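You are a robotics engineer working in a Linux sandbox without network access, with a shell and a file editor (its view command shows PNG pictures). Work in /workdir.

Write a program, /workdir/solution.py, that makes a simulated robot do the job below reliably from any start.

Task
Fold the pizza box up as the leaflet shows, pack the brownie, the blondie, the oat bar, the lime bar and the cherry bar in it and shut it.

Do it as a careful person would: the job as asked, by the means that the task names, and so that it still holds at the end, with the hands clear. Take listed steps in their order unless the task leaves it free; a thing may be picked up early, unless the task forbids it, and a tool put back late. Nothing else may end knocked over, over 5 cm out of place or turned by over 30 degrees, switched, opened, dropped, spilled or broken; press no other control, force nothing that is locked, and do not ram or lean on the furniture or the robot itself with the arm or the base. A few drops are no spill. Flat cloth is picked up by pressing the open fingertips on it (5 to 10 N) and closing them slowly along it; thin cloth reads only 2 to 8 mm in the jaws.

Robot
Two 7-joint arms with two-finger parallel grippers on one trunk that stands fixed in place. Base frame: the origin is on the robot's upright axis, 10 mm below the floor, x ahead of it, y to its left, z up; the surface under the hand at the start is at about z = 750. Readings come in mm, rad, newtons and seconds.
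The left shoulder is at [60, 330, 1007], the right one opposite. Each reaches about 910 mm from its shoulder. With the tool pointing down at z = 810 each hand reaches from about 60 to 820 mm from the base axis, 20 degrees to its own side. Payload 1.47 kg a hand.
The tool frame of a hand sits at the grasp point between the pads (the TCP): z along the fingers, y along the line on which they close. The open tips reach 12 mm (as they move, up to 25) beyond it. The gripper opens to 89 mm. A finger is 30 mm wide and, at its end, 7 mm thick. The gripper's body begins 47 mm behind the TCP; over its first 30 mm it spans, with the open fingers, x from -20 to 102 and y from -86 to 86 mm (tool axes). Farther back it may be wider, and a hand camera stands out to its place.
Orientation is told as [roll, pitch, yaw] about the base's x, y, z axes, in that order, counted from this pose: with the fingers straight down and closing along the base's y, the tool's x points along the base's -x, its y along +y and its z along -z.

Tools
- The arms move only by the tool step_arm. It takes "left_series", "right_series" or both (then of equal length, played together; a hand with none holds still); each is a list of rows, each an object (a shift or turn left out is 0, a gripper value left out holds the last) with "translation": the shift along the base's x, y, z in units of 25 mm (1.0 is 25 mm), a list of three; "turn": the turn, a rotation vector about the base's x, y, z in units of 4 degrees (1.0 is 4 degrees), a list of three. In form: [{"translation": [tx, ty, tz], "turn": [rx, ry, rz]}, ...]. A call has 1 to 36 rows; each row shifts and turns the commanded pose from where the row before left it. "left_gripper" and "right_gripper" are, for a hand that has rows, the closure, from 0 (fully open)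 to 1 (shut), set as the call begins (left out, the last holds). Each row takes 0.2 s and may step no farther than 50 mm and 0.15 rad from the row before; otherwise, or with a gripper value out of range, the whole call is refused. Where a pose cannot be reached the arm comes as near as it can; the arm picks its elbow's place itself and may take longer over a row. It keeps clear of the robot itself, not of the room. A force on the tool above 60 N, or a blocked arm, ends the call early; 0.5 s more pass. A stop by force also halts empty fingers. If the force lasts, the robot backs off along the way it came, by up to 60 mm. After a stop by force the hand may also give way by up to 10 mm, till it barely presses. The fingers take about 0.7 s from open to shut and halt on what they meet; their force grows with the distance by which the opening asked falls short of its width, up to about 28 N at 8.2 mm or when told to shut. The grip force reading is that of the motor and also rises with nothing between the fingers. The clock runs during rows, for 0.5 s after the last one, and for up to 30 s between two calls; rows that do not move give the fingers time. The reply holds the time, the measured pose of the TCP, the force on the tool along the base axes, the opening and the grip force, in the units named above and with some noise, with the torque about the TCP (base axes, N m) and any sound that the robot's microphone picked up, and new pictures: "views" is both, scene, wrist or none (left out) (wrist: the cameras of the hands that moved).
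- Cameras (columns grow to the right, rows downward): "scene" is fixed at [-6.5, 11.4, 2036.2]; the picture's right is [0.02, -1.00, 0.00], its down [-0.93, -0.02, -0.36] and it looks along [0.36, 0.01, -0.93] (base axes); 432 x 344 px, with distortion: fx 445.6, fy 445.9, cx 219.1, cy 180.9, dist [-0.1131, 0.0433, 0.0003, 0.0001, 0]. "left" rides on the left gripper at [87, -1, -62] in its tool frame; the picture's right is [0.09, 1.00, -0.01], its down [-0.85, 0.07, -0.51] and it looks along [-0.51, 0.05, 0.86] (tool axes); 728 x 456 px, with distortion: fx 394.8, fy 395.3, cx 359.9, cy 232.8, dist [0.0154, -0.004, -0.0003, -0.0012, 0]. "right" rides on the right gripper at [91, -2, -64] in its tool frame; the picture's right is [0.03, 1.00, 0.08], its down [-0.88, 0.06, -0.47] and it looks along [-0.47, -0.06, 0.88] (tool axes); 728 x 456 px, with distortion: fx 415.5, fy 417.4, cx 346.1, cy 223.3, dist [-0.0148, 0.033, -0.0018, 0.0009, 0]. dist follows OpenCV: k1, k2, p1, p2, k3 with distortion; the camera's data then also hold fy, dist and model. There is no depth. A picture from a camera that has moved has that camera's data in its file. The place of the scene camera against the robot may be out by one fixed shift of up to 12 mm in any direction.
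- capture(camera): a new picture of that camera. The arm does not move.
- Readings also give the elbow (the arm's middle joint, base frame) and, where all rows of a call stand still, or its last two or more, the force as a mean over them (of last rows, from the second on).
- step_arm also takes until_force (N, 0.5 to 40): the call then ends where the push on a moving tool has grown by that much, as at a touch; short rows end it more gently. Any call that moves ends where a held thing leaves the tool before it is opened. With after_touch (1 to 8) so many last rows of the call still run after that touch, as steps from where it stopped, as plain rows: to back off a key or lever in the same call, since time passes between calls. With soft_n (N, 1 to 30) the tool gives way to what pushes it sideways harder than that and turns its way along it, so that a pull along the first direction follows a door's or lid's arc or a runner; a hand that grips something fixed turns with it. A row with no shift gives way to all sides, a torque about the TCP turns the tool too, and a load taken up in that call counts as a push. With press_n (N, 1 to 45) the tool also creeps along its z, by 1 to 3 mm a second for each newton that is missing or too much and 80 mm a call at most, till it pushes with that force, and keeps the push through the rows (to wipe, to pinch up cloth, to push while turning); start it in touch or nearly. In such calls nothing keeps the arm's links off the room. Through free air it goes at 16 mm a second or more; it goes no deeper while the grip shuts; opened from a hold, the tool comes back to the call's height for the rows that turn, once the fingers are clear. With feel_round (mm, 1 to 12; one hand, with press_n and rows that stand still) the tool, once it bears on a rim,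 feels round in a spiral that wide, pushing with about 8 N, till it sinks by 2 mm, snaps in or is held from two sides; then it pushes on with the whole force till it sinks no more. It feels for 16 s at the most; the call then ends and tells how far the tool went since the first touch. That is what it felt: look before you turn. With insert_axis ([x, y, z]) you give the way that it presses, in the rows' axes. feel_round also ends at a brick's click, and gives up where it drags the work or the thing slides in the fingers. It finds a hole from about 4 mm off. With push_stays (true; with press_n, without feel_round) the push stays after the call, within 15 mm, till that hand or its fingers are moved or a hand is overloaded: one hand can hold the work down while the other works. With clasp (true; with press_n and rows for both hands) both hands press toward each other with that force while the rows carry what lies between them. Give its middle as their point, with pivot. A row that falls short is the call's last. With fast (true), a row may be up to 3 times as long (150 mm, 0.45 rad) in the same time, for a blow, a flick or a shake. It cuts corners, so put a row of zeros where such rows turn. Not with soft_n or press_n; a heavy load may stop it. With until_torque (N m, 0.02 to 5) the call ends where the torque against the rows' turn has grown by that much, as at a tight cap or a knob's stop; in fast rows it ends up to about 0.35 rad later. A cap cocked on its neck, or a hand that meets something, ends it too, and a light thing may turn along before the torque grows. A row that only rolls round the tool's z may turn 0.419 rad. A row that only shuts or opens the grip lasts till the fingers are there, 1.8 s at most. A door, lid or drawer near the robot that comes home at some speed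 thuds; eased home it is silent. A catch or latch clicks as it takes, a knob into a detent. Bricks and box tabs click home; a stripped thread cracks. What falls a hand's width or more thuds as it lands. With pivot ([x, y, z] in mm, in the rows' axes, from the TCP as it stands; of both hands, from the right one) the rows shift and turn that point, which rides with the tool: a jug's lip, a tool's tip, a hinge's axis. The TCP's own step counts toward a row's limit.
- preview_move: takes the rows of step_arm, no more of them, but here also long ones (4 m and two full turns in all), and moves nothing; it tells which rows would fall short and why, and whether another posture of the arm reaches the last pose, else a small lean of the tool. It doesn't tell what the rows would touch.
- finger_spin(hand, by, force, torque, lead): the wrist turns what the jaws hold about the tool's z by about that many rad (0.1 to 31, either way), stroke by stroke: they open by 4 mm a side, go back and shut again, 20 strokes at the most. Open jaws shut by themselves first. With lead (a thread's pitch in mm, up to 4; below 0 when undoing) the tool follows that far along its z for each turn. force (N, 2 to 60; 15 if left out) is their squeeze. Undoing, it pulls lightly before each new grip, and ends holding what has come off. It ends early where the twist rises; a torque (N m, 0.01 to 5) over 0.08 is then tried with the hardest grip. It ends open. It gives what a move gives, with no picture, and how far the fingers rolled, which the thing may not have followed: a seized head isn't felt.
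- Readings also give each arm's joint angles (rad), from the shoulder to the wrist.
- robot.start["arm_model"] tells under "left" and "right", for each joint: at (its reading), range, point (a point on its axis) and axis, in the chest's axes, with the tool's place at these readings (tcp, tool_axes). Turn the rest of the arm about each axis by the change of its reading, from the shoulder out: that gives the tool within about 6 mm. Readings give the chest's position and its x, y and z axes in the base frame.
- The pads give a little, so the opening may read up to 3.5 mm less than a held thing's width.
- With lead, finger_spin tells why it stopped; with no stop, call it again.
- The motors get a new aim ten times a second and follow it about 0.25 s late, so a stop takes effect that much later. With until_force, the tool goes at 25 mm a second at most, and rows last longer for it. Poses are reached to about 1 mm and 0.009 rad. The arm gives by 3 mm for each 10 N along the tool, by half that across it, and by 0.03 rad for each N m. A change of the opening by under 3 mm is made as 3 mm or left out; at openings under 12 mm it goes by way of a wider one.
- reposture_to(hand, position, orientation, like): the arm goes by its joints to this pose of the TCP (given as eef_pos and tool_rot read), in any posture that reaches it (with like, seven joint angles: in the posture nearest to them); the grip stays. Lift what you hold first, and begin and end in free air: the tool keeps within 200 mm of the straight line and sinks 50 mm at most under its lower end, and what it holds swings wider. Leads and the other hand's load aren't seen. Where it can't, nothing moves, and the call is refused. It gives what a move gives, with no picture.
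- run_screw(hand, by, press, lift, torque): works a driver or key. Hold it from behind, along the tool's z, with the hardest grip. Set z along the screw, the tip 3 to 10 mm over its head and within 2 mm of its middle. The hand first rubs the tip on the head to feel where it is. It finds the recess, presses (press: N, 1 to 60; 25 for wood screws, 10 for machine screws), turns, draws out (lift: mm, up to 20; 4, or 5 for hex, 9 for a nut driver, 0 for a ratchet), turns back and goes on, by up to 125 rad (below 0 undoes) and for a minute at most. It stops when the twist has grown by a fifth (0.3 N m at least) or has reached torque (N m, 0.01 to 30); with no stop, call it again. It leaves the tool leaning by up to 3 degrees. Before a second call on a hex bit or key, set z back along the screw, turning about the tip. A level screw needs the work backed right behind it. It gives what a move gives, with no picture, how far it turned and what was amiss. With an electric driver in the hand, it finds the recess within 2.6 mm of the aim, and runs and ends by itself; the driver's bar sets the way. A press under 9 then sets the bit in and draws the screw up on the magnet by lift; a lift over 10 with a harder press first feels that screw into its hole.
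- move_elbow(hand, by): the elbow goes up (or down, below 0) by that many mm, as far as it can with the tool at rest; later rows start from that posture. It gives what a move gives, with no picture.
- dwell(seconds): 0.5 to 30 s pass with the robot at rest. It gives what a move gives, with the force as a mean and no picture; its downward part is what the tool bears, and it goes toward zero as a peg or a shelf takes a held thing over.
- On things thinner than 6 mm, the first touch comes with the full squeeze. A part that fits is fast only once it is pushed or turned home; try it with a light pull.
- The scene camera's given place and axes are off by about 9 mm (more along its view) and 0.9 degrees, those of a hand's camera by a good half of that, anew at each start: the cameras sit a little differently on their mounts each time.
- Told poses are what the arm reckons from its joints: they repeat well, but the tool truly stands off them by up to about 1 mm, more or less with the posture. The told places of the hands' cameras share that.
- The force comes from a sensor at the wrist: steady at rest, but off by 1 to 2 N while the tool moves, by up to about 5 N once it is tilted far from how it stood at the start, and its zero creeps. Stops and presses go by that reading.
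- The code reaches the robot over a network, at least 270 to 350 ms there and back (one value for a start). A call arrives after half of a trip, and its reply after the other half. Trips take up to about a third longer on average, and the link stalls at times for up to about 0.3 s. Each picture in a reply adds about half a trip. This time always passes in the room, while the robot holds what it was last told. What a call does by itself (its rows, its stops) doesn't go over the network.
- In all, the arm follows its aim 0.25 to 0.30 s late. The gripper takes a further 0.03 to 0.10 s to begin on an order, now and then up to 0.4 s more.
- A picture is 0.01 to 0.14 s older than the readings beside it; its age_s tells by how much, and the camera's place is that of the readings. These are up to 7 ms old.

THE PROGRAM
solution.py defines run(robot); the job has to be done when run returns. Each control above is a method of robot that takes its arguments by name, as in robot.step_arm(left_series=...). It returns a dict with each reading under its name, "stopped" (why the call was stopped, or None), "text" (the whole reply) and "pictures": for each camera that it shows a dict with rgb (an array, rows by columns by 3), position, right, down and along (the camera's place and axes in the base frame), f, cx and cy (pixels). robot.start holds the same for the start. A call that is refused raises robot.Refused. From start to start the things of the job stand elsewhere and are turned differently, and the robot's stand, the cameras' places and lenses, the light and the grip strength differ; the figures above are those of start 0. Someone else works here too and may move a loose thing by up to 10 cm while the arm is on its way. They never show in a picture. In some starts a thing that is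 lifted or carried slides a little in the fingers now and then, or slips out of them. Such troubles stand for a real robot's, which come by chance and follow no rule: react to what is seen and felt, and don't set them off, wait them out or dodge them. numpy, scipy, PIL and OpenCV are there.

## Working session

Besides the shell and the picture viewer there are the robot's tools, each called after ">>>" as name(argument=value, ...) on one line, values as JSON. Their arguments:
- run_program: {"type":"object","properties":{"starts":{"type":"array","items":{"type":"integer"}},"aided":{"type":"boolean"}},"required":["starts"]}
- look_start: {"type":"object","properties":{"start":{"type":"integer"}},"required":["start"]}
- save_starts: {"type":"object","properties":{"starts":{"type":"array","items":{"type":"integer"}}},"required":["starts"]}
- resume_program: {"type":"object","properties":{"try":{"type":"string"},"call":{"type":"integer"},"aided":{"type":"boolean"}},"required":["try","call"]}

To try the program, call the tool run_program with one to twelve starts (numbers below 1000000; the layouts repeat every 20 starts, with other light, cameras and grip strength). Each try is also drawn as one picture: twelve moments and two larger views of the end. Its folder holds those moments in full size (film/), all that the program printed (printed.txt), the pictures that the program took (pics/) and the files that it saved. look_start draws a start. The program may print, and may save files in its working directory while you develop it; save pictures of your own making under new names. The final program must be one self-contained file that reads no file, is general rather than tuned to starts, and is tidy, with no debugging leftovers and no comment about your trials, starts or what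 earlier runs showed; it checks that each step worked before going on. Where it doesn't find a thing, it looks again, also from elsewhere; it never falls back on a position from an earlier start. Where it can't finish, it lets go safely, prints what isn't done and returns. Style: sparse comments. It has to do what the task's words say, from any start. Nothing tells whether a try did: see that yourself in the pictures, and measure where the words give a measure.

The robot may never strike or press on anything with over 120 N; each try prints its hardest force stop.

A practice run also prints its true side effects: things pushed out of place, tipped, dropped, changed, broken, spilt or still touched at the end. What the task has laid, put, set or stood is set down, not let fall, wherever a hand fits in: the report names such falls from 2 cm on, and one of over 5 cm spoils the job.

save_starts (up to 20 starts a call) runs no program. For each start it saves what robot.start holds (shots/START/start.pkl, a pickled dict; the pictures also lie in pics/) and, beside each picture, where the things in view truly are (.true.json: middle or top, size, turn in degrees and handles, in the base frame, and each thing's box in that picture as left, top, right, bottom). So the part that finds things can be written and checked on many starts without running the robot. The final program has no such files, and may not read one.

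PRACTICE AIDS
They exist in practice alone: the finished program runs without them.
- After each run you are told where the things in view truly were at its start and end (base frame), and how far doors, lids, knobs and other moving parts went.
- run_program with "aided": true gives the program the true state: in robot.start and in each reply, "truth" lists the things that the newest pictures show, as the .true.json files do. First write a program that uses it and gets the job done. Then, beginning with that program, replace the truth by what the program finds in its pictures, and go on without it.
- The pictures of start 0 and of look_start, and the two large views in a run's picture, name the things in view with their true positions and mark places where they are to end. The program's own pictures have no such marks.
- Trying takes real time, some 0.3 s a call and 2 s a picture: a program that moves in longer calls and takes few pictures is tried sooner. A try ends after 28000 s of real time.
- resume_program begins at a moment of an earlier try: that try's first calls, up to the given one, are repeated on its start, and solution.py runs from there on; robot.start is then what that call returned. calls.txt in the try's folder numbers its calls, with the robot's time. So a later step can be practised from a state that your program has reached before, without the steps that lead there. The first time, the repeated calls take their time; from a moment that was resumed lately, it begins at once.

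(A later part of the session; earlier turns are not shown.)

>>> run_program(starts=[32,42,47,49,51,57,59,66], aided=true)

```text
start 32: the program ran to its end; ended at 904 s after 429 calls; force stops 0; side effects: none; picture: runs/108_start32/film.png
truly, at the start (base frame, mm): pizza box middle [392.0, -59.0, 735.0], turned 177.0 degrees; brownie middle [580.0, 125.0, 757.0], turned 120.0 degrees; pizza box inside top [391.0, -60.0, 737.0], turned 177.0 degrees; blondie middle [631.0, -26.0, 757.0], turned -138.0 degrees; oat bar middle [608.0, 39.0, 756.0], turned -92.0 degrees; lime bar middle [553.0, 210.0, 757.0], turned 129.0 degrees; cherry bar middle [652.0, -105.0, 757.0], turned -38.0 degrees; pizza box back wall middle [385.0, -174.0, 735.0], turned to -0.0 degrees (shut 90.0, open 0.0); pizza box left back ear middle [495.0, -180.0, 735.0], turned to 0.0 degrees (shut 90.0, open 0.0); pizza box lid middle [379.0, -285.0, 735.0], turned to 0.0 degrees (shut 90.0, open 0.0); pizza box left lid wing middle [479.0, -293.0, 735.0], turned to 0.0 degrees (shut 90.0, open 0.0); pizza box left side middle [502.0, -65.0, 735.0], turned to 0.0 degrees (shut 90.0, open 0.0); pizza box right back ear middle [275.0, -168.0, 735.0], turned to 0.0 degrees (shut 90.0, open 0.0); pizza box right lid wing middle [278.0, -282.0, 735.0], turned to 0.0 degrees (shut 90.0, open 0.0); pizza box inner wall middle [401.0, 111.0, 735.0], turned to 0.0 degrees (shut 90.0, open 0.0); pizza box wall top middle [399.0, 84.0, 735.0], turned to -0.0 degrees (shut 90.0, open 0.0)
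truly, at the end (base frame, mm): pizza box middle [381.0, 42.0, 735.0], turned -179.0 degrees; brownie middle [580.0, 125.0, 757.0], turned 120.0 degrees; pizza box inside top [381.0, 40.0, 737.0], turned -179.0 degrees; blondie middle [631.0, -26.0, 757.0], turned -138.0 degrees; oat bar middle [608.0, 39.0, 756.0], turned -92.0 degrees; lime bar middle [553.0, 210.0, 757.0], turned 129.0 degrees; cherry bar middle [652.0, -105.0, 757.0], turned -38.0 degrees; pizza box wall top middle [380.0, 130.0, 783.0], turned to 94.7 degrees (shut 90.0, open 0.0); pizza box inner wall middle [380.0, 126.0, 759.0], turned to 84.4 degrees (shut 90.0, open 0.0); pizza box front wall middle [380.0, 133.0, 759.0], turned to 89.5 degrees (shut 90.0, open 0.0); pizza box left front ear middle [436.0, 131.0, 758.0], turned to 89.6 degrees (shut 90.0, open 0.0); pizza box left side middle [467.0, 43.0, 759.0], turned to 91.6 degrees (shut 90.0, open 0.0); pizza box lid flap middle [387.0, -290.0, 745.0], turned to 0.7 degrees (shut 90.0, open 0.0); pizza box right side middle [295.0, 40.0, 759.0], turned to 91.0 degrees (shut 90.0, open 0.0); pizza box left back ear middle [442.0, -42.0, 758.0], turned to 96.6 degrees (shut 90.0, open 0.0); pizza box right back ear middle [323.0, -45.0, 759.0], turned to 95.8 degrees (shut 90.0, open 0.0)
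truly, parts that move: pizza box back wall turns from 90 (shut) to 0 (open) degrees: -0 at the start, -0.2 to 3.8 on the way, 3.8 at the end; pizza box left back ear turns from 90 (shut) to 0 (open) degrees: 0 at the start, -78.9 to 172 on the way, 96.6 at the end; pizza box lid turns from 90 (shut) to 0 (open) degrees: 0 at the start, -2.3 to 14 on the way, -1.8 at the end; pizza box left lid wing turns from 90 (shut) to 0 (open) degrees: 0 at the start, 0 to 93.5 on the way, 56.1 at the end; pizza box left side turns from 90 (shut) to 0 (open) degrees: 0 at the start, 0 to 161.6 on the way, 91.6 at the end; pizza box right back ear turns from 90 (shut) to 0 (open) degrees: 0 at the start, -78.9 to 168.3 on the way, 95.8 at the end; pizza box right lid wing turns from 90 (shut) to 0 (open) degrees: 0 at the start, 0 to 66.9 on the way, 49.6 at the end; pizza box inner wall turns from 90 (shut) to 0 (open) degrees: 0 at the start, 0 to 106.5 on the way, 84.4 at the end
FAILED crease_wings 0 Failure('the near wing stands at 6 degrees')
FAILED raise_back 0 Failure('the lid lies too flat to get under it')
FAILED raise_back 1 Failure('the lid lies too flat to get under it')
FAILED raise_back 2 Failure('the lid lies too flat to get under it')
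FAILED raise_back 3 Failure('the lid lies too flat to get under it')
GAVE UP

start 42: the program ran to its end; ended at 1513 s after 716 calls; force stops 0; side effects: none; picture: runs/108_start42/film.png
truly, at the start (base frame, mm): pizza box middle [469.0, -78.0, 736.0], turned 33.0 degrees; brownie middle [740.0, -176.0, 758.0], turned -33.0 degrees; pizza box inside top [468.0, -76.0, 738.0], turned 33.0 degrees; blondie middle [679.0, 179.0, 758.0], turned 122.0 degrees; oat bar middle [708.0, 3.0, 758.0], turned 78.0 degrees; lime bar middle [697.0, 80.0, 757.0], turned -48.0 degrees; cherry bar middle [718.0, -89.0, 757.0], turned 27.0 degrees; pizza box left front ear middle [441.0, -237.0, 736.0], turned to -0.0 degrees (shut 90.0, open 0.0); pizza box wall top middle [548.0, -197.0, 736.0], turned to -0.0 degrees (shut 90.0, open 0.0); pizza box inner wall middle [562.0, -220.0, 736.0], turned to -0.0 degrees (shut 90.0, open 0.0); pizza box front wall middle [532.0, -174.0, 736.0], turned to -0.0 degrees (shut 90.0, open 0.0); pizza box left side middle [376.0, -139.0, 736.0], turned to 0.0 degrees (shut 90.0, open 0.0); pizza box right front ear middle [626.0, -115.0, 736.0], turned to -0.0 degrees (shut 90.0, open 0.0); pizza box right lid wing middle [426.0, 169.0, 736.0], turned to 0.0 degrees (shut 90.0, open 0.0); pizza box right side middle [561.0, -17.0, 736.0], turned to 0.0 degrees (shut 90.0, open 0.0); pizza box lid middle [344.0, 111.0, 736.0], turned to 0.0 degrees (shut 90.0, open 0.0)
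truly, at the end (base frame, mm): pizza box inside top [444.0, -29.0, 738.0], turned 8.0 degrees; pizza box wall top middle [456.0, -119.0, 784.0], turned to 93.7 degrees (shut 90.0, open 0.0); pizza box front wall middle [456.0, -122.0, 761.0], turned to 89.4 degrees (shut 90.0, open 0.0); pizza box inner wall middle [455.0, -115.0, 760.0], turned to 85.5 degrees (shut 90.0, open 0.0); pizza box lid flap middle [455.0, -110.0, 758.0], turned to 85.0 degrees (shut 90.0, open 0.0); pizza box lid middle [443.0, -24.0, 781.0], turned to 94.6 degrees (shut 90.0, open 0.0); pizza box right lid wing middle [522.0, -16.0, 763.0], turned to 99.9 degrees (shut 90.0, open 0.0); pizza box left lid wing middle [365.0, -37.0, 763.0], turned to 100.1 degrees (shut 90.0, open 0.0); pizza box right side middle [529.0, -20.0, 761.0], turned to 91.5 degrees (shut 90.0, open 0.0); pizza box left side middle [359.0, -42.0, 761.0], turned to 91.4 degrees (shut 90.0, open 0.0); pizza box back wall middle [432.0, 61.0, 761.0], turned to 87.6 degrees (shut 90.0, open 0.0); marble slab middle [708.0, -5.0, 741.0], turned -80.0 degrees; pulp strainer middle [508.0, -554.0, 748.0], turned -118.0 degrees
truly, parts that move: pizza box left front ear turns from 90 (shut) to 0 (open) degrees: -0 at the start, -78.8 to 168.3 on the way, 89.6 at the end; pizza box wall top turns from 90 (shut) to 0 (open) degrees: -0 at the start, -0 to 95 on the way, 93.7 at the end; pizza box inner wall turns from 90 (shut) to 0 (open) degrees: -0 at the start, -0 to 108.9 on the way, 85.5 at the end; pizza box front wall turns from 90 (shut) to 0 (open) degrees: -0 at the start, -0 to 91.3 on the way, 89.4 at the end; pizza box left side turns from 90 (shut) to 0 (open) degrees: 0 at the start, -0.1 to 160.9 on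 the way, 91.4 at the end; pizza box right front ear turns from 90 (shut) to 0 (open) degrees: -0 at the start, -78.9 to 172 on the way, 89.6 at the end; pizza box right lid wing turns from 90 (shut) to 0 (open) degrees: 0 at the start, 0 to 172 on the way, 99.9 at the end; pizza box right side turns from 90 (shut) to 0 (open) degrees: 0 at the start, 0 to 161.5 on the way, 91.5 at the end
FAILED pack_bar 0 Failure('the bar was not set down')
FAILED pack_bar 1 Failure('the bar was not set down')
FAILED pack_bar 0 Failure("stopped in row 1 (left hand): the force on the tool changed by as much as was asked; the commanded po
DONE

start 47: the program ran to its end; ended at 1151 s after 569 calls; force stops 0; side effects: none; picture: runs/108_start47/film.png
truly, at the start (base frame, mm): pizza box middle [508.0, -131.0, 734.0], turned 8.0 degrees; brownie middle [712.0, -173.0, 757.0], turned -176.0 degrees; pizza box inside top [508.0, -130.0, 736.0], turned 8.0 degrees; blondie middle [716.0, -4.0, 756.0], turned -161.0 degrees; oat bar middle [740.0, 178.0, 757.0], turned -12.0 degrees; lime bar middle [731.0, 68.0, 757.0], turned -147.0 degrees; cherry bar middle [709.0, -84.0, 757.0], turned 53.0 degrees; pizza box lid flap middle [463.0, 198.0, 734.0], turned to 0.0 degrees (shut 90.0, open 0.0); pizza box left side middle [398.0, -147.0, 734.0], turned to 0.0 degrees (shut 90.0, open 0.0); pizza box left front ear middle [415.0, -263.0, 734.0], turned to -0.0 degrees (shut 90.0, open 0.0); pizza box lid middle [477.0, 93.0, 734.0], turned to 0.0 degrees (shut 90.0, open 0.0); pizza box left lid wing middle [377.0, 82.0, 734.0], turned to 0.0 degrees (shut 90.0, open 0.0); pizza box front wall middle [524.0, -246.0, 734.0], turned to -0.0 degrees (shut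 90.0, open 0.0); pizza box wall top middle [528.0, -273.0, 734.0], turned to -0.0 degrees (shut 90.0, open 0.0); pizza box left back ear middle [383.0, -33.0, 734.0], turned to 0.0 degrees (shut 90.0, open 0.0); pizza box inner wall middle [531.0, -300.0, 734.0], turned to 0.0 degrees (shut 90.0, open 0.0)
truly, at the end (base frame, mm): pizza box inside top [473.0, -29.0, 736.0], turned -2.0 degrees; pizza box wall top middle [470.0, -119.0, 782.0], turned to 94.2 degrees (shut 90.0, open 0.0); pizza box front wall middle [470.0, -122.0, 759.0], turned to 89.4 degrees (shut 90.0, open 0.0); pizza box inner wall middle [471.0, -115.0, 758.0], turned to 85.0 degrees (shut 90.0, open 0.0); pizza box lid flap middle [471.0, -110.0, 756.0], turned to 85.0 degrees (shut 90.0, open 0.0); pizza box lid middle [473.0, -23.0, 779.0], turned to 94.6 degrees (shut 90.0, open 0.0); pizza box right lid wing middle [552.0, -28.0, 761.0], turned to 100.2 degrees (shut 90.0, open 0.0); pizza box right side middle [559.0, -33.0, 759.0], turned to 91.5 degrees (shut 90.0, open 0.0); pizza box left lid wing middle [394.0, -23.0, 761.0], turned to 100.2 degrees (shut 90.0, open 0.0); pizza box left side middle [387.0, -28.0, 759.0], turned to 91.5 degrees (shut 90.0, open 0.0); pizza box back wall middle [476.0, 62.0, 759.0], turned to 87.6 degrees (shut 90.0, open 0.0); marble slab middle [721.0, -5.0, 739.0], turned -96.0 degrees; pulp strainer middle [432.0, -494.0, 746.0], turned -128.0 degrees
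truly, parts that move: pizza box lid flap turns from 90 (shut) to 0 (open) degrees: 0 at the start, 0 to 94 on the way, 85 at the end; pizza box left side turns from 90 (shut) to 0 (open) degrees: 0 at the start, -0.2 to 161.2 on the way, 91.5 at the end; pizza box left front ear turns from 90 (shut) to 0 (open) degrees: -0 at the start, -78.9 to 172 on the way, 89.7 at the end; pizza box lid turns from 90 (shut) to 0 (open) degrees: 0 at the start, 0 to 94.6 on the way, 94.6 at the end; pizza box left lid wing turns from 90 (shut) to 0 (open) degrees: 0 at the start, -0.2 to 172 on the way, 100.2 at the end; pizza box front wall turns from 90 (shut) to 0 (open) degrees: -0 at the start, -0 to 91.3 on the way, 89.4 at the end; pizza box wall top turns from 90 (shut) to 0 (open) degrees: -0 at the start, -0 to 97.9 on the way, 94.2 at the end; pizza box left back ear turns from 90 (shut) to 0 (open) degrees: 0 at the start, -78.9 to 171 on the way, 89.9 at the end
DONE

start 49: the program ran to its end; ended at 1208 s after 574 calls; force stops 0; side effects: none; picture: runs/108_start49/film.png
truly, at the start (base frame, mm): pizza box middle [427.0, -192.0, 750.0], turned 19.0 degrees; brownie middle [599.0, -97.0, 771.0], turned -114.0 degrees; pizza box inside top [427.0, -190.0, 751.0], turned 19.0 degrees; blondie middle [608.0, -28.0, 770.0], turned -77.0 degrees; oat bar middle [601.0, 47.0, 770.0], turned -170.0 degrees; lime bar middle [626.0, 108.0, 771.0], turned -82.0 degrees; cherry bar middle [627.0, 184.0, 771.0], turned -89.0 degrees; pizza box right lid wing middle [449.0, 58.0, 750.0], turned to 0.0 degrees (shut 90.0, open 0.0); pizza box lid flap middle [320.0, 122.0, 750.0], turned to 0.0 degrees (shut 90.0, open 0.0); pizza box lid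 middle [354.0, 22.0, 750.0], turned to 0.0 degrees (shut 90.0, open 0.0); marble slab middle [611.0, 56.0, 754.0], turned 84.0 degrees; pizza box right back ear middle [495.0, -47.0, 750.0], turned to 0.0 degrees (shut 90.0, open 0.0); pizza box back wall middle [390.0, -82.0, 750.0], turned to -0.0 degrees (shut 90.0, open 0.0); pizza box left side middle [322.0, -228.0, 750.0], turned to 0.0 degrees (shut 90.0, open 0.0); pizza box left lid wing middle [258.0, -7.0, 750.0], turned to 0.0 degrees (shut 90.0, open 0.0); pizza box front wall middle [464.0, -302.0, 750.0], turned to -0.0 degrees (shut 90.0, open 0.0)
truly, at the end (base frame, mm): pizza box middle [379.0, -83.0, 750.0], turned -3.0 degrees; pizza box inside top [379.0, -81.0, 751.0], turned -3.0 degrees; pizza box wall top middle [374.0, -171.0, 797.0], turned to 94.1 degrees (shut 90.0, open 0.0); pizza box front wall middle [374.0, -175.0, 774.0], turned to 89.4 degrees (shut 90.0, open 0.0); pizza box inner wall middle [374.0, -168.0, 774.0], turned to 85.1 degrees (shut 90.0, open 0.0); pizza box lid flap middle [374.0, -163.0, 772.0], turned to 85.0 degrees (shut 90.0, open 0.0); pizza box lid middle [379.0, -76.0, 794.0], turned to 94.6 degrees (shut 90.0, open 0.0); pizza box right lid wing middle [457.0, -83.0, 776.0], turned to 100.7 degrees (shut 90.0, open 0.0); pizza box left lid wing middle [300.0, -74.0, 776.0], turned to 100.5 degrees (shut 90.0, open 0.0); pizza box right side middle [464.0, -88.0, 774.0], turned to 91.5 degrees (shut 90.0, open 0.0); pizza box left side middle [293.0, -78.0, 774.0], turned to 91.5 degrees (shut 90.0, open 0.0); pizza box back wall middle [384.0, 9.0, 774.0], turned to 87.6 degrees (shut 90.0, open 0.0); marble slab middle [611.0, 56.0, 754.0], turned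 84.0 degrees; pulp strainer middle [405.0, -525.0, 760.0], turned -125.0 degrees
truly, parts that move: pizza box right lid wing turns from 90 (shut) to 0 (open) degrees: 0 at the start, 0 to 172 on the way, 100.7 at the end; pizza box lid flap turns from 90 (shut) to 0 (open) degrees: 0 at the start, 0 to 97.1 on the way, 85 at the end; pizza box lid turns from 90 (shut) to 0 (open) degrees: 0 at the start, 0 to 94.6 on the way, 94.6 at the end; pizza box right back ear turns from 90 (shut) to 0 (open) degrees: 0 at the start, -78.9 to 171.1 on the way, 89.8 at the end; pizza box back wall turns from 90 (shut) to 0 (open) degrees: -0 at the start, -0.2 to 90.8 on the way, 87.6 at the end; pizza box left side turns from 90 (shut) to 0 (open) degrees: 0 at the start, 0 to 161.3 on the way, 91.5 at the end; pizza box left lid wing turns from 90 (shut) to 0 (open) degrees: 0 at the start, 0 to 171.7 on the way, 100.5 at the end; pizza box front wall turns from 90 (shut) to 0 (open) degrees: -0 at the start, -0 to 91.3 on the way, 89.4 at the end
DONE

start 51: the program ran to its end; ended at 1144 s after 564 calls; force stops 0; side effects: none; picture: runs/108_start51/film.png
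truly, at the start (base frame, mm): pizza box middle [351.0, -15.0, 740.0], turned -5.0 degrees; brownie middle [575.0, 11.0, 763.0], turned -156.0 degrees; pizza box inside top [351.0, -13.0, 742.0], turned -5.0 degrees; blondie middle [595.0, 83.0, 763.0], turned -14.0 degrees; oat bar middle [615.0, 151.0, 762.0], turned 73.0 degrees; lime bar middle [541.0, -174.0, 762.0], turned -5.0 degrees; cherry bar middle [573.0, -89.0, 762.0], turned -163.0 degrees; pizza box right front ear middle [451.0, -141.0, 740.0], turned to -0.0 degrees (shut 90.0, open 0.0); pizza box wall top middle [339.0, -157.0, 740.0], turned to -0.0 degrees (shut 90.0, open 0.0); pizza box front wall middle [341.0, -130.0, 740.0], turned to -0.0 degrees (shut 90.0, open 0.0); pizza box inner wall middle [337.0, -184.0, 740.0], turned to 0.0 degrees (shut 90.0, open 0.0); pizza box right lid wing middle [471.0, 206.0, 740.0], turned to 0.0 degrees (shut 90.0, open 0.0); pizza box right side middle [461.0, -24.0, 740.0], turned to 0.0 degrees (shut 90.0, open 0.0); pizza box lid middle [370.0, 211.0, 740.0], turned to 0.0 degrees (shut 90.0, open 0.0); pizza box right back ear middle [471.0, 91.0, 740.0], turned to 0.0 degrees (shut 90.0, open 0.0); pizza box back wall middle [361.0, 101.0, 740.0], turned to -0.0 degrees (shut 90.0, open 0.0)
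truly, at the end (base frame, mm): pizza box inside top [354.0, -42.0, 742.0], turned -4.0 degrees; pizza box wall top middle [348.0, -132.0, 788.0], turned to 94.1 degrees (shut 90.0, open 0.0); pizza box front wall middle [348.0, -136.0, 764.0], turned to 89.4 degrees (shut 90.0, open 0.0); pizza box inner wall middle [349.0, -129.0, 764.0], turned to 85.0 degrees (shut 90.0, open 0.0); pizza box lid flap middle [349.0, -124.0, 762.0], turned to 85.2 degrees (shut 90.0, open 0.0); pizza box lid middle [354.0, -37.0, 785.0], turned to 94.5 degrees (shut 90.0, open 0.0); pizza box left lid wing middle [276.0, -35.0, 766.0], turned to 100.7 degrees (shut 90.0, open 0.0); pizza box right lid wing middle [433.0, -45.0, 766.0], turned to 100.8 degrees (shut 90.0, open 0.0); pizza box left side middle [268.0, -39.0, 764.0], turned to 91.5 degrees (shut 90.0, open 0.0); pizza box right side middle [440.0, -50.0, 764.0], turned to 91.5 degrees (shut 90.0, open 0.0); pizza box back wall middle [360.0, 48.0, 764.0], turned to 87.7 degrees (shut 90.0, open 0.0); marble slab middle [581.0, -2.0, 745.0], turned -99.0 degrees; pulp strainer middle [290.0, -549.0, 752.0], turned -139.0 degrees
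truly, parts that move: pizza box right front ear turns from 90 (shut) to 0 (open) degrees: -0 at the start, -78.9 to 172 on the way, 89.6 at the end; pizza box wall top turns from 90 (shut) to 0 (open) degrees: -0 at the start, -0 to 95 on the way, 94.1 at the end; pizza box front wall turns from 90 (shut) to 0 (open) degrees: -0 at the start, -0.1 to 91.1 on the way, 89.4 at the end; pizza box inner wall turns from 90 (shut) to 0 (open) degrees: 0 at the start, 0 to 106.1 on the way, 85 at the end; pizza box right lid wing turns from 90 (shut) to 0 (open) degrees: 0 at the start, 0 to 172 on the way, 100.8 at the end; pizza box right side turns from 90 (shut) to 0 (open) degrees: 0 at the start, 0 to 161.5 on the way, 91.5 at the end; pizza box lid turns from 90 (shut) to 0 (open) degrees: 0 at the start, -0.2 to 94.5 on the way, 94.5 at the end; pizza box right back ear turns from 90 (shut) to 0 (open) degrees: 0 at the start, -78.9 to 171 on the way, 92.6 at the end
DONE

start 57: the program ran to its end; ended at 1375 s after 664 calls; force stops 0; side effects: none; picture: runs/108_start57/film.png
truly, at the start (base frame, mm): pizza box middle [600.0, -281.0, 736.0], turned 10.0 degrees; brownie middle [778.0, -100.0, 758.0], turned -178.0 degrees; pizza box inside top [600.0, -279.0, 737.0], turned 10.0 degrees; blondie middle [714.0, 157.0, 756.0], turned -58.0 degrees; oat bar middle [723.0, 75.0, 757.0], turned 106.0 degrees; lime bar middle [685.0, 239.0, 756.0], turned -97.0 degrees; cherry bar middle [732.0, 1.0, 756.0], turned -165.0 degrees; pizza box lid flap middle [542.0, 46.0, 736.0], turned to 0.0 degrees (shut 90.0, open 0.0); marble slab middle [730.0, 69.0, 740.0], turned -74.0 degrees; pizza box left back ear middle [471.0, -187.0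, 736.0], turned to 0.0 degrees (shut 90.0, open 0.0); pizza box right lid wing middle [659.0, -37.0, 736.0], turned to 0.0 degrees (shut 90.0, open 0.0); pizza box left side middle [491.0, -300.0, 736.0], turned to 0.0 degrees (shut 90.0, open 0.0); pizza box lid middle [560.0, -58.0, 736.0], turned to 0.0 degrees (shut 90.0, open 0.0); pizza box left lid wing middle [461.0, -73.0, 736.0], turned to 0.0 degrees (shut 90.0, open 0.0); pizza box back wall middle [580.0, -167.0, 736.0], turned to -0.0 degrees (shut 90.0, open 0.0); pizza box left front ear middle [512.0, -416.0, 736.0], turned to -0.0 degrees (shut 90.0, open 0.0)
truly, at the end (base frame, mm): pizza box wall top middle [486.0, -158.0, 784.0], turned to 93.3 degrees (shut 90.0, open 0.0); pizza box front wall middle [486.0, -161.0, 760.0], turned to 89.4 degrees (shut 90.0, open 0.0); pizza box inner wall middle [486.0, -154.0, 760.0], turned to 85.9 degrees (shut 90.0, open 0.0); pizza box lid flap middle [486.0, -150.0, 758.0], turned to 85.1 degrees (shut 90.0, open 0.0); pizza box lid middle [483.0, -63.0, 781.0], turned to 94.6 degrees (shut 90.0, open 0.0); pizza box right lid wing middle [562.0, -63.0, 762.0], turned to 100.9 degrees (shut 90.0, open 0.0); pizza box left lid wing middle [405.0, -67.0, 762.0], turned to 100.6 degrees (shut 90.0, open 0.0); pizza box right side middle [569.0, -67.0, 760.0], turned to 91.5 degrees (shut 90.0, open 0.0); pizza box left side middle [397.0, -72.0, 760.0], turned to 90.8 degrees (shut 90.0, open 0.0); pizza box back wall middle [480.0, 23.0, 760.0], turned to 87.6 degrees (shut 90.0, open 0.0); marble slab middle [730.0, 69.0, 740.0], turned -74.0 degrees
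truly, parts that move: pizza box lid flap turns from 90 (shut) to 0 (open) degrees: 0 at the start, 0 to 99.3 on the way, 85.1 at the end; pizza box left back ear turns from 90 (shut) to 0 (open) degrees: 0 at the start, -78.7 to 172 on the way, 90.5 at the end; pizza box right lid wing turns from 90 (shut) to 0 (open) degrees: 0 at the start, 0 to 172 on the way, 100.9 at the end; pizza box left side turns from 90 (shut) to 0 (open) degrees: 0 at the start, -0.2 to 160.9 on the way, 90.8 at the end; pizza box lid turns from 90 (shut) to 0 (open) degrees: 0 at the start, -0.1 to 94.6 on the way, 94.6 at the end; pizza box left lid wing turns from 90 (shut) to 0 (open) degrees: 0 at the start, -0.6 to 171.9 on the way, 100.6 at the end; pizza box back wall turns from 90 (shut) to 0 (open) degrees: -0 at the start, -0.2 to 90.7 on the way, 87.6 at the end; pizza box left front ear turns from 90 (shut) to 0 (open) degrees: -0 at the start, -78.7 to 172 on the way, 89.6 at the end
FAILED pack_bar 0 Failure('stopped in row 9 (right hand): the held thing left the tool; the commanded pose is now the measured o
FAILED pack_bar 0 Failure('stopped in row 9 (right hand): the held thing left the tool; the commanded pose is now the measured o
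DONE

start 59: the program ran to its end; ended at 794 s after 401 calls; force stops 1, the hardest at 60 N; side effects: none; picture: runs/108_start59/film.png
truly, at the start (base frame, mm): pizza box middle [533.0, -1.0, 732.0], turned -1.0 degrees; brownie middle [764.0, -23.0, 754.0], turned 59.0 degrees; pizza box inside top [533.0, 1.0, 734.0], turned -1.0 degrees; blondie middle [750.0, -201.0, 753.0], turned 141.0 degrees; oat bar middle [764.0, -105.0, 753.0], turned -43.0 degrees; lime bar middle [766.0, 156.0, 753.0], turned 101.0 degrees; cherry bar middle [763.0, 57.0, 753.0], turned 147.0 degrees; pizza box left lid wing middle [438.0, 231.0, 732.0], turned to 0.0 degrees (shut 90.0, open 0.0); pizza box left back ear middle [425.0, 117.0, 732.0], turned to 0.0 degrees (shut 90.0, open 0.0); pizza box lid middle [538.0, 226.0, 732.0], turned to 0.0 degrees (shut 90.0, open 0.0); pizza box left front ear middle [420.0, -115.0, 732.0], turned to -0.0 degrees (shut 90.0, open 0.0); pizza box back wall middle [536.0, 115.0, 732.0], turned to -0.0 degrees (shut 90.0, open 0.0); pizza box inner wall middle [529.0, -171.0, 732.0], turned to 0.0 degrees (shut 90.0, open 0.0); pizza box wall top middle [530.0, -144.0, 732.0], turned to -0.0 degrees (shut 90.0, open 0.0); pizza box front wall middle [530.0, -116.0, 732.0], turned to -0.0 degrees (shut 90.0, open 0.0); pizza box lid flap middle [541.0, 331.0, 732.0], turned to 0.0 degrees (shut 90.0, open 0.0)
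truly, at the end (base frame, mm): pizza box middle [472.0, -25.0, 732.0], turned 7.0 degrees; brownie middle [764.0, -23.0, 754.0], turned 59.0 degrees; pizza box inside top [472.0, -24.0, 734.0], turned 7.0 degrees; blondie middle [750.0, -201.0, 753.0], turned 141.0 degrees; oat bar middle [764.0, -105.0, 753.0], turned -43.0 degrees; lime bar middle [766.0, 156.0, 753.0], turned 101.0 degrees; cherry bar middle [763.0, 57.0, 753.0], turned 147.0 degrees; pizza box inner wall middle [489.0, -169.0, 762.0], turned to 44.2 degrees (shut 90.0, open 0.0); pizza box right front ear middle [538.0, -104.0, 755.0], turned to 95.6 degrees (shut 90.0, open 0.0); pizza box left back ear middle [399.0, 60.0, 758.0], turned to 78.7 degrees (shut 90.0, open 0.0); pizza box left front ear middle [411.0, -147.0, 757.0], turned to 28.1 degrees (shut 90.0, open 0.0); pizza box right back ear middle [520.0, 67.0, 755.0], turned to 95.2 degrees (shut 90.0, open 0.0); pizza box wall top middle [488.0, -167.0, 736.0], turned to 43.8 degrees (shut 90.0, open 0.0); pizza box front wall middle [485.0, -140.0, 733.0], turned to 1.6 degrees (shut 90.0, open 0.0); pizza box back wall middle [458.0, 90.0, 732.0], turned to -0.0 degrees (shut 90.0, open 0.0); pizza box right side middle [557.0, -15.0, 756.0], turned to 91.9 degrees (shut 90.0, open 0.0)
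truly, parts that move: pizza box left lid wing turns from 90 (shut) to 0 (open) degrees: 0 at the start, 0 to 0 on the way, 0 at the end; pizza box left back ear turns from 90 (shut) to 0 (open) degrees: 0 at the start, -78.9 to 171.9 on the way, 78.7 at the end; pizza box lid turns from 90 (shut) to 0 (open) degrees: 0 at the start, -0.1 to 0.1 on the way, 0 at the end; pizza box left front ear turns from 90 (shut) to 0 (open) degrees: -0 at the start, -78.9 to 171.7 on the way, 28.1 at the end; pizza box back wall turns from 90 (shut) to 0 (open) degrees: -0 at the start, -0.7 to 0.1 on the way, -0 at the end; pizza box inner wall turns from 90 (shut) to 0 (open) degrees: 0 at the start, 0 to 92.8 on the way, 44.2 at the end; pizza box wall top turns from 90 (shut) to 0 (open) degrees: -0 at the start, -0 to 97.5 on the way, 43.8 at the end; pizza box front wall turns from 90 (shut) to 0 (open) degrees: -0 at the start, -0.1 to 91.3 on the way, 1.6 at the end
FAILED lock_front 0 Failure('stopped in row 13 (left hand): the force on the tool passed its limit at 60 N (the readings are from 
FAILED lock_front 1 Failure('the inner wall sticks on the ears')
FAILED lock_front 2 Failure('the front stands at 42 degrees')
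FAILED lock_front 3 Failure('the front stands at 34 degrees')
GAVE UP

start 66: the program ran to its end; ended at 1142 s after 569 calls; force stops 0; side effects: none; picture: runs/108_start66/film.png
truly, at the start (base frame, mm): pizza box middle [460.0, -27.0, 734.0], turned 0.0 degrees; brownie middle [668.0, -16.0, 755.0], turned -3.0 degrees; pizza box inside top [460.0, -25.0, 736.0], turned 0.0 degrees; blondie middle [692.0, -168.0, 755.0], turned 16.0 degrees; oat bar middle [666.0, 146.0, 755.0], turned 142.0 degrees; lime bar middle [681.0, 62.0, 756.0], turned 172.0 degrees; cherry bar middle [694.0, -77.0, 756.0], turned 20.0 degrees; pizza box inner wall middle [459.0, -197.0, 734.0], turned to 0.0 degrees (shut 90.0, open 0.0); pizza box wall top middle [459.0, -170.0, 734.0], turned to -0.0 degrees (shut 90.0, open 0.0); pizza box lid middle [462.0, 199.0, 734.0], turned to 0.0 degrees (shut 90.0, open 0.0); pizza box left front ear middle [349.0, -144.0, 734.0], turned to -0.0 degrees (shut 90.0, open 0.0); pizza box front wall middle [459.0, -143.0, 734.0], turned to -0.0 degrees (shut 90.0, open 0.0); pizza box back wall middle [461.0, 89.0, 734.0], turned to -0.0 degrees (shut 90.0, open 0.0); pizza box left lid wing middle [362.0, 203.0, 734.0], turned to 0.0 degrees (shut 90.0, open 0.0); pizza box left back ear middle [351.0, 89.0, 734.0], turned to 0.0 degrees (shut 90.0, open 0.0); pizza box right lid wing middle [563.0, 202.0, 734.0], turned to 0.0 degrees (shut 90.0, open 0.0)
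truly, at the end (base frame, mm): pizza box inside top [425.0, -41.0, 736.0], turned 1.0 degrees; pizza box wall top middle [426.0, -131.0, 782.0], turned to 93.8 degrees (shut 90.0, open 0.0); pizza box front wall middle [426.0, -134.0, 758.0], turned to 89.4 degrees (shut 90.0, open 0.0); pizza box inner wall middle [426.0, -127.0, 758.0], turned to 85.3 degrees (shut 90.0, open 0.0); pizza box lid flap middle [426.0, -123.0, 756.0], turned to 85.2 degrees (shut 90.0, open 0.0); pizza box lid middle [425.0, -36.0, 779.0], turned to 94.5 degrees (shut 90.0, open 0.0); pizza box right lid wing middle [504.0, -37.0, 760.0], turned to 100.6 degrees (shut 90.0, open 0.0); pizza box left lid wing middle [347.0, -39.0, 760.0], turned to 100.4 degrees (shut 90.0, open 0.0); pizza box right side middle [511.0, -42.0, 758.0], turned to 91.5 degrees (shut 90.0, open 0.0); pizza box left side middle [340.0, -43.0, 758.0], turned to 91.5 degrees (shut 90.0, open 0.0); pizza box back wall middle [424.0, 50.0, 758.0], turned to 87.6 degrees (shut 90.0, open 0.0); pulp strainer middle [410.0, -476.0, 745.0], turned -91.0 degrees; marble slab middle [678.0, -3.0, 738.0], turned -87.0 degrees; drip dish middle [309.0, -557.0, 741.0], turned -141.0 degrees
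truly, parts that move: pizza box inner wall turns from 90 (shut) to 0 (open) degrees: 0 at the start, 0 to 109 on the way, 85.3 at the end; pizza box wall top turns from 90 (shut) to 0 (open) degrees: -0 at the start, -0 to 95.1 on the way, 93.8 at the end; pizza box lid turns from 90 (shut) to 0 (open) degrees: 0 at the start, 0 to 94.5 on the way, 94.5 at the end; pizza box left front ear turns from 90 (shut) to 0 (open) degrees: -0 at the start, -78.9 to 172 on the way, 89.6 at the end; pizza box front wall turns from 90 (shut) to 0 (open) degrees: -0 at the start, -0 to 91.2 on the way, 89.4 at the end; pizza box back wall turns from 90 (shut) to 0 (open) degrees: -0 at the start, -0.2 to 91 on the way, 87.6 at the end; pizza box left lid wing turns from 90 (shut) to 0 (open) degrees: 0 at the start, 0 to 172 on the way, 100.4 at the end; pizza box left back ear turns from 90 (shut) to 0 (open) degrees: 0 at the start, -78.9 to 171.9 on the way, 93.2 at the end
DONE
```

```bash
cd /workdir; v(){ cut -c1-${1:-170} | sed 's/  */ /g'; }; sed -n '/^fold_ears/,/^lock_front 2/p' runs/108_start59/log.txt | v; echo == 32; sed -n '/^crease_wings/,/^raise_back 1/p' runs/108_start32/log.txt | v; echo == 42; grep -B6 -A1 FAILED runs/108_start42/log.txt | v 240; echo == 57; grep -B3 -A9 FAILED runs/108_start57/log.txt | v 200 | grep -v ' L[0-9]* t'
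```

```text
fold_ears 
 L10 t=197 ok 0.75 moved 0.3 err [0.3 0.5] -0.0 
 ear flat [-64.4 -51. 9. ] F[ 0 -1 -1] [-1.8 81.6 4.3] F[ 0 -1 39] Ls=86 Rs=94 Lfe=172 
 ear flat [ 64. -51.2 8.5] F[-1 0 0] [-1.7 81.6 4.3] F[-1 -1 39] Rs=89 Lfe=98 Rfe=171 
 ear flat [ -2.8 -79.6 4.4] F[-1 1 39] [-64.8 50.3 9.7] F[1 0 0] Rfe=96 Lbe=172 
 ear flat [ -2.7 -79.8 4.3] F[-1 1 39] [64.7 50.3 9.4] F[0 0 0] Rbe=171 
 L11 t=307 ok 0.47 moved 0.9 err [ 0.1 -0.2] 0.1 Lbe=98 Rbe=96
crease_front 
 L12 t=333 ok 0.85 moved 2.5 err [ 0.3 -0.9] -0.0 Ls=92 Rs=92
 loaded [-0. -0.2] [ -0.1 -206.5 0.2] F[ -1 -20 3] [-2.4 52.7 4.1] F[ 0 9 46] 
 pry [ 2.7 -203.9 20.8] F[ 0 -1 0] [-2.4 52.9 4.2] F[-1 0 46] iw=16 
 raised [ 1.3 -90.4 83. ] F[ 0 -1 2] [-2.5 52.7 4.2] F[-1 0 46] fw=84 wt=9 iw=31 
 L13 t=368 ok 0.72 moved 1.1 err [-0. -0.1] -0.1 fw=44 wt=1 iw=17 f:43
lock_front 
 L14 t=374 ok 0.81 moved 1.3 err [-0.5 -0.4] -0.0 f:44
 raised [ -52.6 -107. 40.9] F[ -1 -11 -1] [-52.8 52.5 4.4] F[-1 -1 47] Lfe=105 Rfe=105 fw=91 
 raised [ -52.6 -106.8 41. ] F[ 1 -5 -3] [-52.8 52.7 4.4] F[-2 -1 46] 
 over [ -52.6 -102.8 64.6] F[ 1 -4 0] [-52.7 52.8 4.4] F[-2 -1 46] Lfe=98 Rfe=96 wt=4 
 over [-52.5 -90.3 54.4] F[ 4 -3 9] [-52.6 53. 4.4] F[-2 -1 46] Lfe=111 Rfe=111 wt=55 iw=31 
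 over [-54.2 -48.6 52.8] F[0 0 4] [-52.6 53. 4.4] F[-2 -1 46] Lfe=98 Rfe=96 fw=87 wt=64 
 over [-54.2 -48.9 20. ] F[0 1 3] [-52.6 53. 4.4] F[-1 -1 46] Lfe=90 Rfe=90 wt=98 iw=49 
 low [-54.3 -42.8 2.9] F[-2 0 4] [-52.6 53. 4.4] F[-1 -1 47] iw=52 
FAILED Failure('stopped in row 13 (left hand): the force on the tool passed its limit at 60 N (the readings are from after the stop); the commanded pose is n [('lock_fron
 failed [-54.1 -46.3 3.2] F[0 1 0] [-52.6 52.9 5.2] F[0 0 1] wt=96 
lock_front 1
 L16 t=441 ok 0.80 moved 18.3 err [-0.8 0.5] -0.1 Lbe=78 fw=52 wt=56 iw=28 f:53
 L17 t=456 ok 0.71 moved 2.1 err [0.4 0.2] 0.1 
 L18 t=469 ok 0.76 moved 3.0 err [0.9 0.1] 0.1 Ls=90
 L19 t=473 ok 0.74 moved 4.4 err [-1.6 -0.6] -0.3 f:57
 raised [ -48.9 -107. 41.8] F[ 0 -10 -2] [-51.1 51.1 4.4] F[-1 -1 46] Lfe=106 Rfe=105 fw=91 
 raised [ -48.9 -107. 41.8] F[ 0 -4 -1] [-51.1 51.3 4.4] F[-2 -1 47] 
 over [ -49.3 -101.9 64.9] F[ 0 -1 0] [-51. 51.3 4.4] F[-2 -1 46] Lfe=98 Rfe=96 fw=63 wt=58 
 over [-52.3 -91.5 50.4] F[ 0 -1 4] [-51. 51.3 4.4] F[-2 -1 46] fw=66 wt=78 iw=37 
 over [-50.4 -51.2 51.8] F[-1 0 1] [-50.7 51.4 4.2] F[-1 -1 46] fw=70 wt=74 
 over [-49.5 -49.4 41.6] F[-19 -7 49] [-50.6 51.4 4.2] F[ 0 -1 45] Ls=92 Lfe=100 fw=78 wt=38 iw=85 
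FAILED Failure('the inner wall sticks on the ears') [] []
 failed [-49.5 -49.4 41.6] F[-19 -7 49] [-50.6 51.4 4.2] F[ 0 -1 45] fw=82 wt=34 iw=90 
lock_front 2
== 32
crease_wings 
 L16 t=476 ok 0.73 moved 4.8 err [0.8 0. ] 0.1 
 loaded [ 0. -0.9] [-136.9 239.8 0.3] F[-35 -1 3] [137. 240.8 0.4] F[35 1 4] 
 pry [-134.1 241.6 17.8] F[0 0 0] [135.9 240.1 16.2] F[ 0 -1 0] Lw=19 Rw=18 
 L17 t=500 ok 0.72 moved 2.9 err [0.7 0.2] 0.1 nw:6 fw:18
FAILED Failure('the near wing stands at 6 degrees') [('crease_wings', 1269)] []
 failed 
crease_wings 1
 L19 t=523 ok 0.87 moved 1.3 err [-0.4 0.3] 0.1 b:0 l:0
 L20 t=537 ok 0.70 moved 2.5 err [1. 0.4] -0.1 nw:6 fw:15
 loaded [ 0.9 -1.2] [-131.3 241.9 9. ] F[-31 -2 14] [ 98.4 240.4 0.3] F[33 1 5] Lw=94 Rw=32 
 pry [-133.5 240.5 18.8] F[-2 0 0] [100.7 240.5 4.2] F[1 0 0] Lw=71 Rw=67 
 L21 t=572 ok 0.71 moved 17.8 err [-0.2 -0.5] 0.7 Lw=56 Rw=50 nw:55 fw:61
 L22 t=578 ok 0.69 moved 0.3 err [-0.3 -0.8] 0.7 nw:41 fw:60
raise_back 
 L23 t=593 ok 0.64 moved 4.5 err [1.1 0. ] -0.2 
 L24 t=606 ok 0.63 moved 0.5 err [0.4 0.1] 0.0 
 L25 t=622 ok 0.68 moved 4.5 err [-0.1 -3.3] 0.3 
 wing up [ 22.9 -48.1 3.1] F[-2 1 40] lid=14 Lw=68 
 L26 t=650 ok 0.58 moved 4.5 err [-0.6 -4.9] 1.1 bw=2 b:2 l:0
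FAILED Failure('the lid lies too flat to get under it') [] []
 failed [ 24.7 -46.1 3.1] F[-2 1 41] 
raise_back 1
== 42
pack_bar 
 L35 t=933 ok 0.70 moved 2.6 err [-0.3 -2.8] -0.8 
 hover [264.5 -85.6 12. ] q 0.55 ('cherry bar', array([-1.2, 0.7]), 0, array([-0.3, -0.8]))
 grip 3.2:0.1 grip 1.9:0.0 grip 0.6:0.1 grip -0.7:1.8 L37 t=976 ok 0.57 moved 19.8 err [-2.5 15.6] -1.3 
 set [-31.4 -48.2 27.7] F[1 0 0] 
 set [ 269. -101.4 19.2] F[ 0 0 -1] 
FAILED Failure('the bar was not set down') [('pack_bar', 1586)] []
 failed 
--
 L39 t=1021 ok 0.78 moved 21.5 err [ 0.6 -2.6] -0.3 b:6 l:10
 L40 t=1034 ok 0.74 moved 3.2 err [ 1.7 -3.9] -0.3 
 hover [264.1 -86.8 12. ] q 0.54 ('cherry bar', array([-0.9, 0.6]), -1, array([-0.2, -0.9]))
 grip 3.2:0.0 grip 1.9:0.1 grip 0.6:0.2 grip -0.7:1.5 grip -2.0:3.5 L42 t=1082 ok 0.55 moved 20.4 err [-3. 14.4] -0.1 
 set [-31.4 -48. 31.6] F[ 1 0 -1] 
 set [ 269.3 -106.4 19.4] F[0 0 1] 
FAILED Failure('the bar was not set down') [('pack_bar', 1586)] []
 failed 
--
 set [ 31. -47.4 10.4] F[1 0 1] 
 L53 t=1286 ok 0.51 moved 4.2 err [ 0.3 -1.7] -0.3 
 packed [ 33. -47. 3.] q 0.00 ('brownie', array([1.8, 0.7]), 0, array([-2., -1.]))
pack_bar 
 L55 t=1301 ok 0.70 moved 0.3 err [-0.2 -5.7] 0.1 
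 hover [259.6 7. 12. ] q 0.69 ('oat bar', array([-6.7, -1.2]), 0, array([-3.5, -2.2]))
FAILED Failure("stopped in row 1 (left hand): the force on the tool changed by as much as was asked; the commanded pose now lies on the row's line, as far al [('pack_bar', 1583), ('pick', 1545), ('move', 139)] []
 failed [260.9 6.5 33. ] F[0 0 0] 
== 57
pack_bar 
 hover [250.3 65.9 12. ] q 0.90 ('cherry bar', array([-1.5, 0.7]), 0, array([-1.2, -1.6]))
 grip 3.2:0.0 grip 1.9:0.0 grip 0.6:0.8 grip -0.7:3.6FAILED Failure('stopped in row 9 (right hand): the held thing left the tool; the commanded pose is now the measured one') [('pack_bar', 158
 failed [170.7 -0.2 77.9] F[0 1 0] 
pack_bar 1
 hover [179.1 -6.9 0. ] q 0.78 ('cherry bar', array([-1.2, -0.1]), 0, array([-1.1, -1.5]))
 set [ 31. -46.9 7.3] F[ 0 0 -1] 
 packed [ 30. -46. 3.] q 0.00 ('cherry bar', array([-1.4, 1.2]), 0, array([3., 1.]))
pack_bar 
 hover [294.1 -37.8 12. ] q 0.90 ('brownie', array([-1.8, 0.1]), 1, array([-1.9, -3.4]))
 grip 3.2:0.0 grip 1.9:0.9 grip 0.6:0.2 grip -0.7:1.2 grip -2.0:1.9FAILED Failure('stopped in row 9 (right hand): the held thing left the tool; the commanded pose is now the measured one') [
 failed [212.4 -13.3 78.4] F[0 0 0] 
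pack_bar 1
 hover [260.1 -28. 12. ] q 0.91 ('brownie', array([-1.9, -0.5]), 1, array([-1.9, -3.6]))
 set [ 0.1 58.5 9.9] F[0 1 0] 
 packed [-1. 59. 3.] q 0.00 ('brownie', array([-1.8, -1.1]), 0, array([ 4., -2.]))
```

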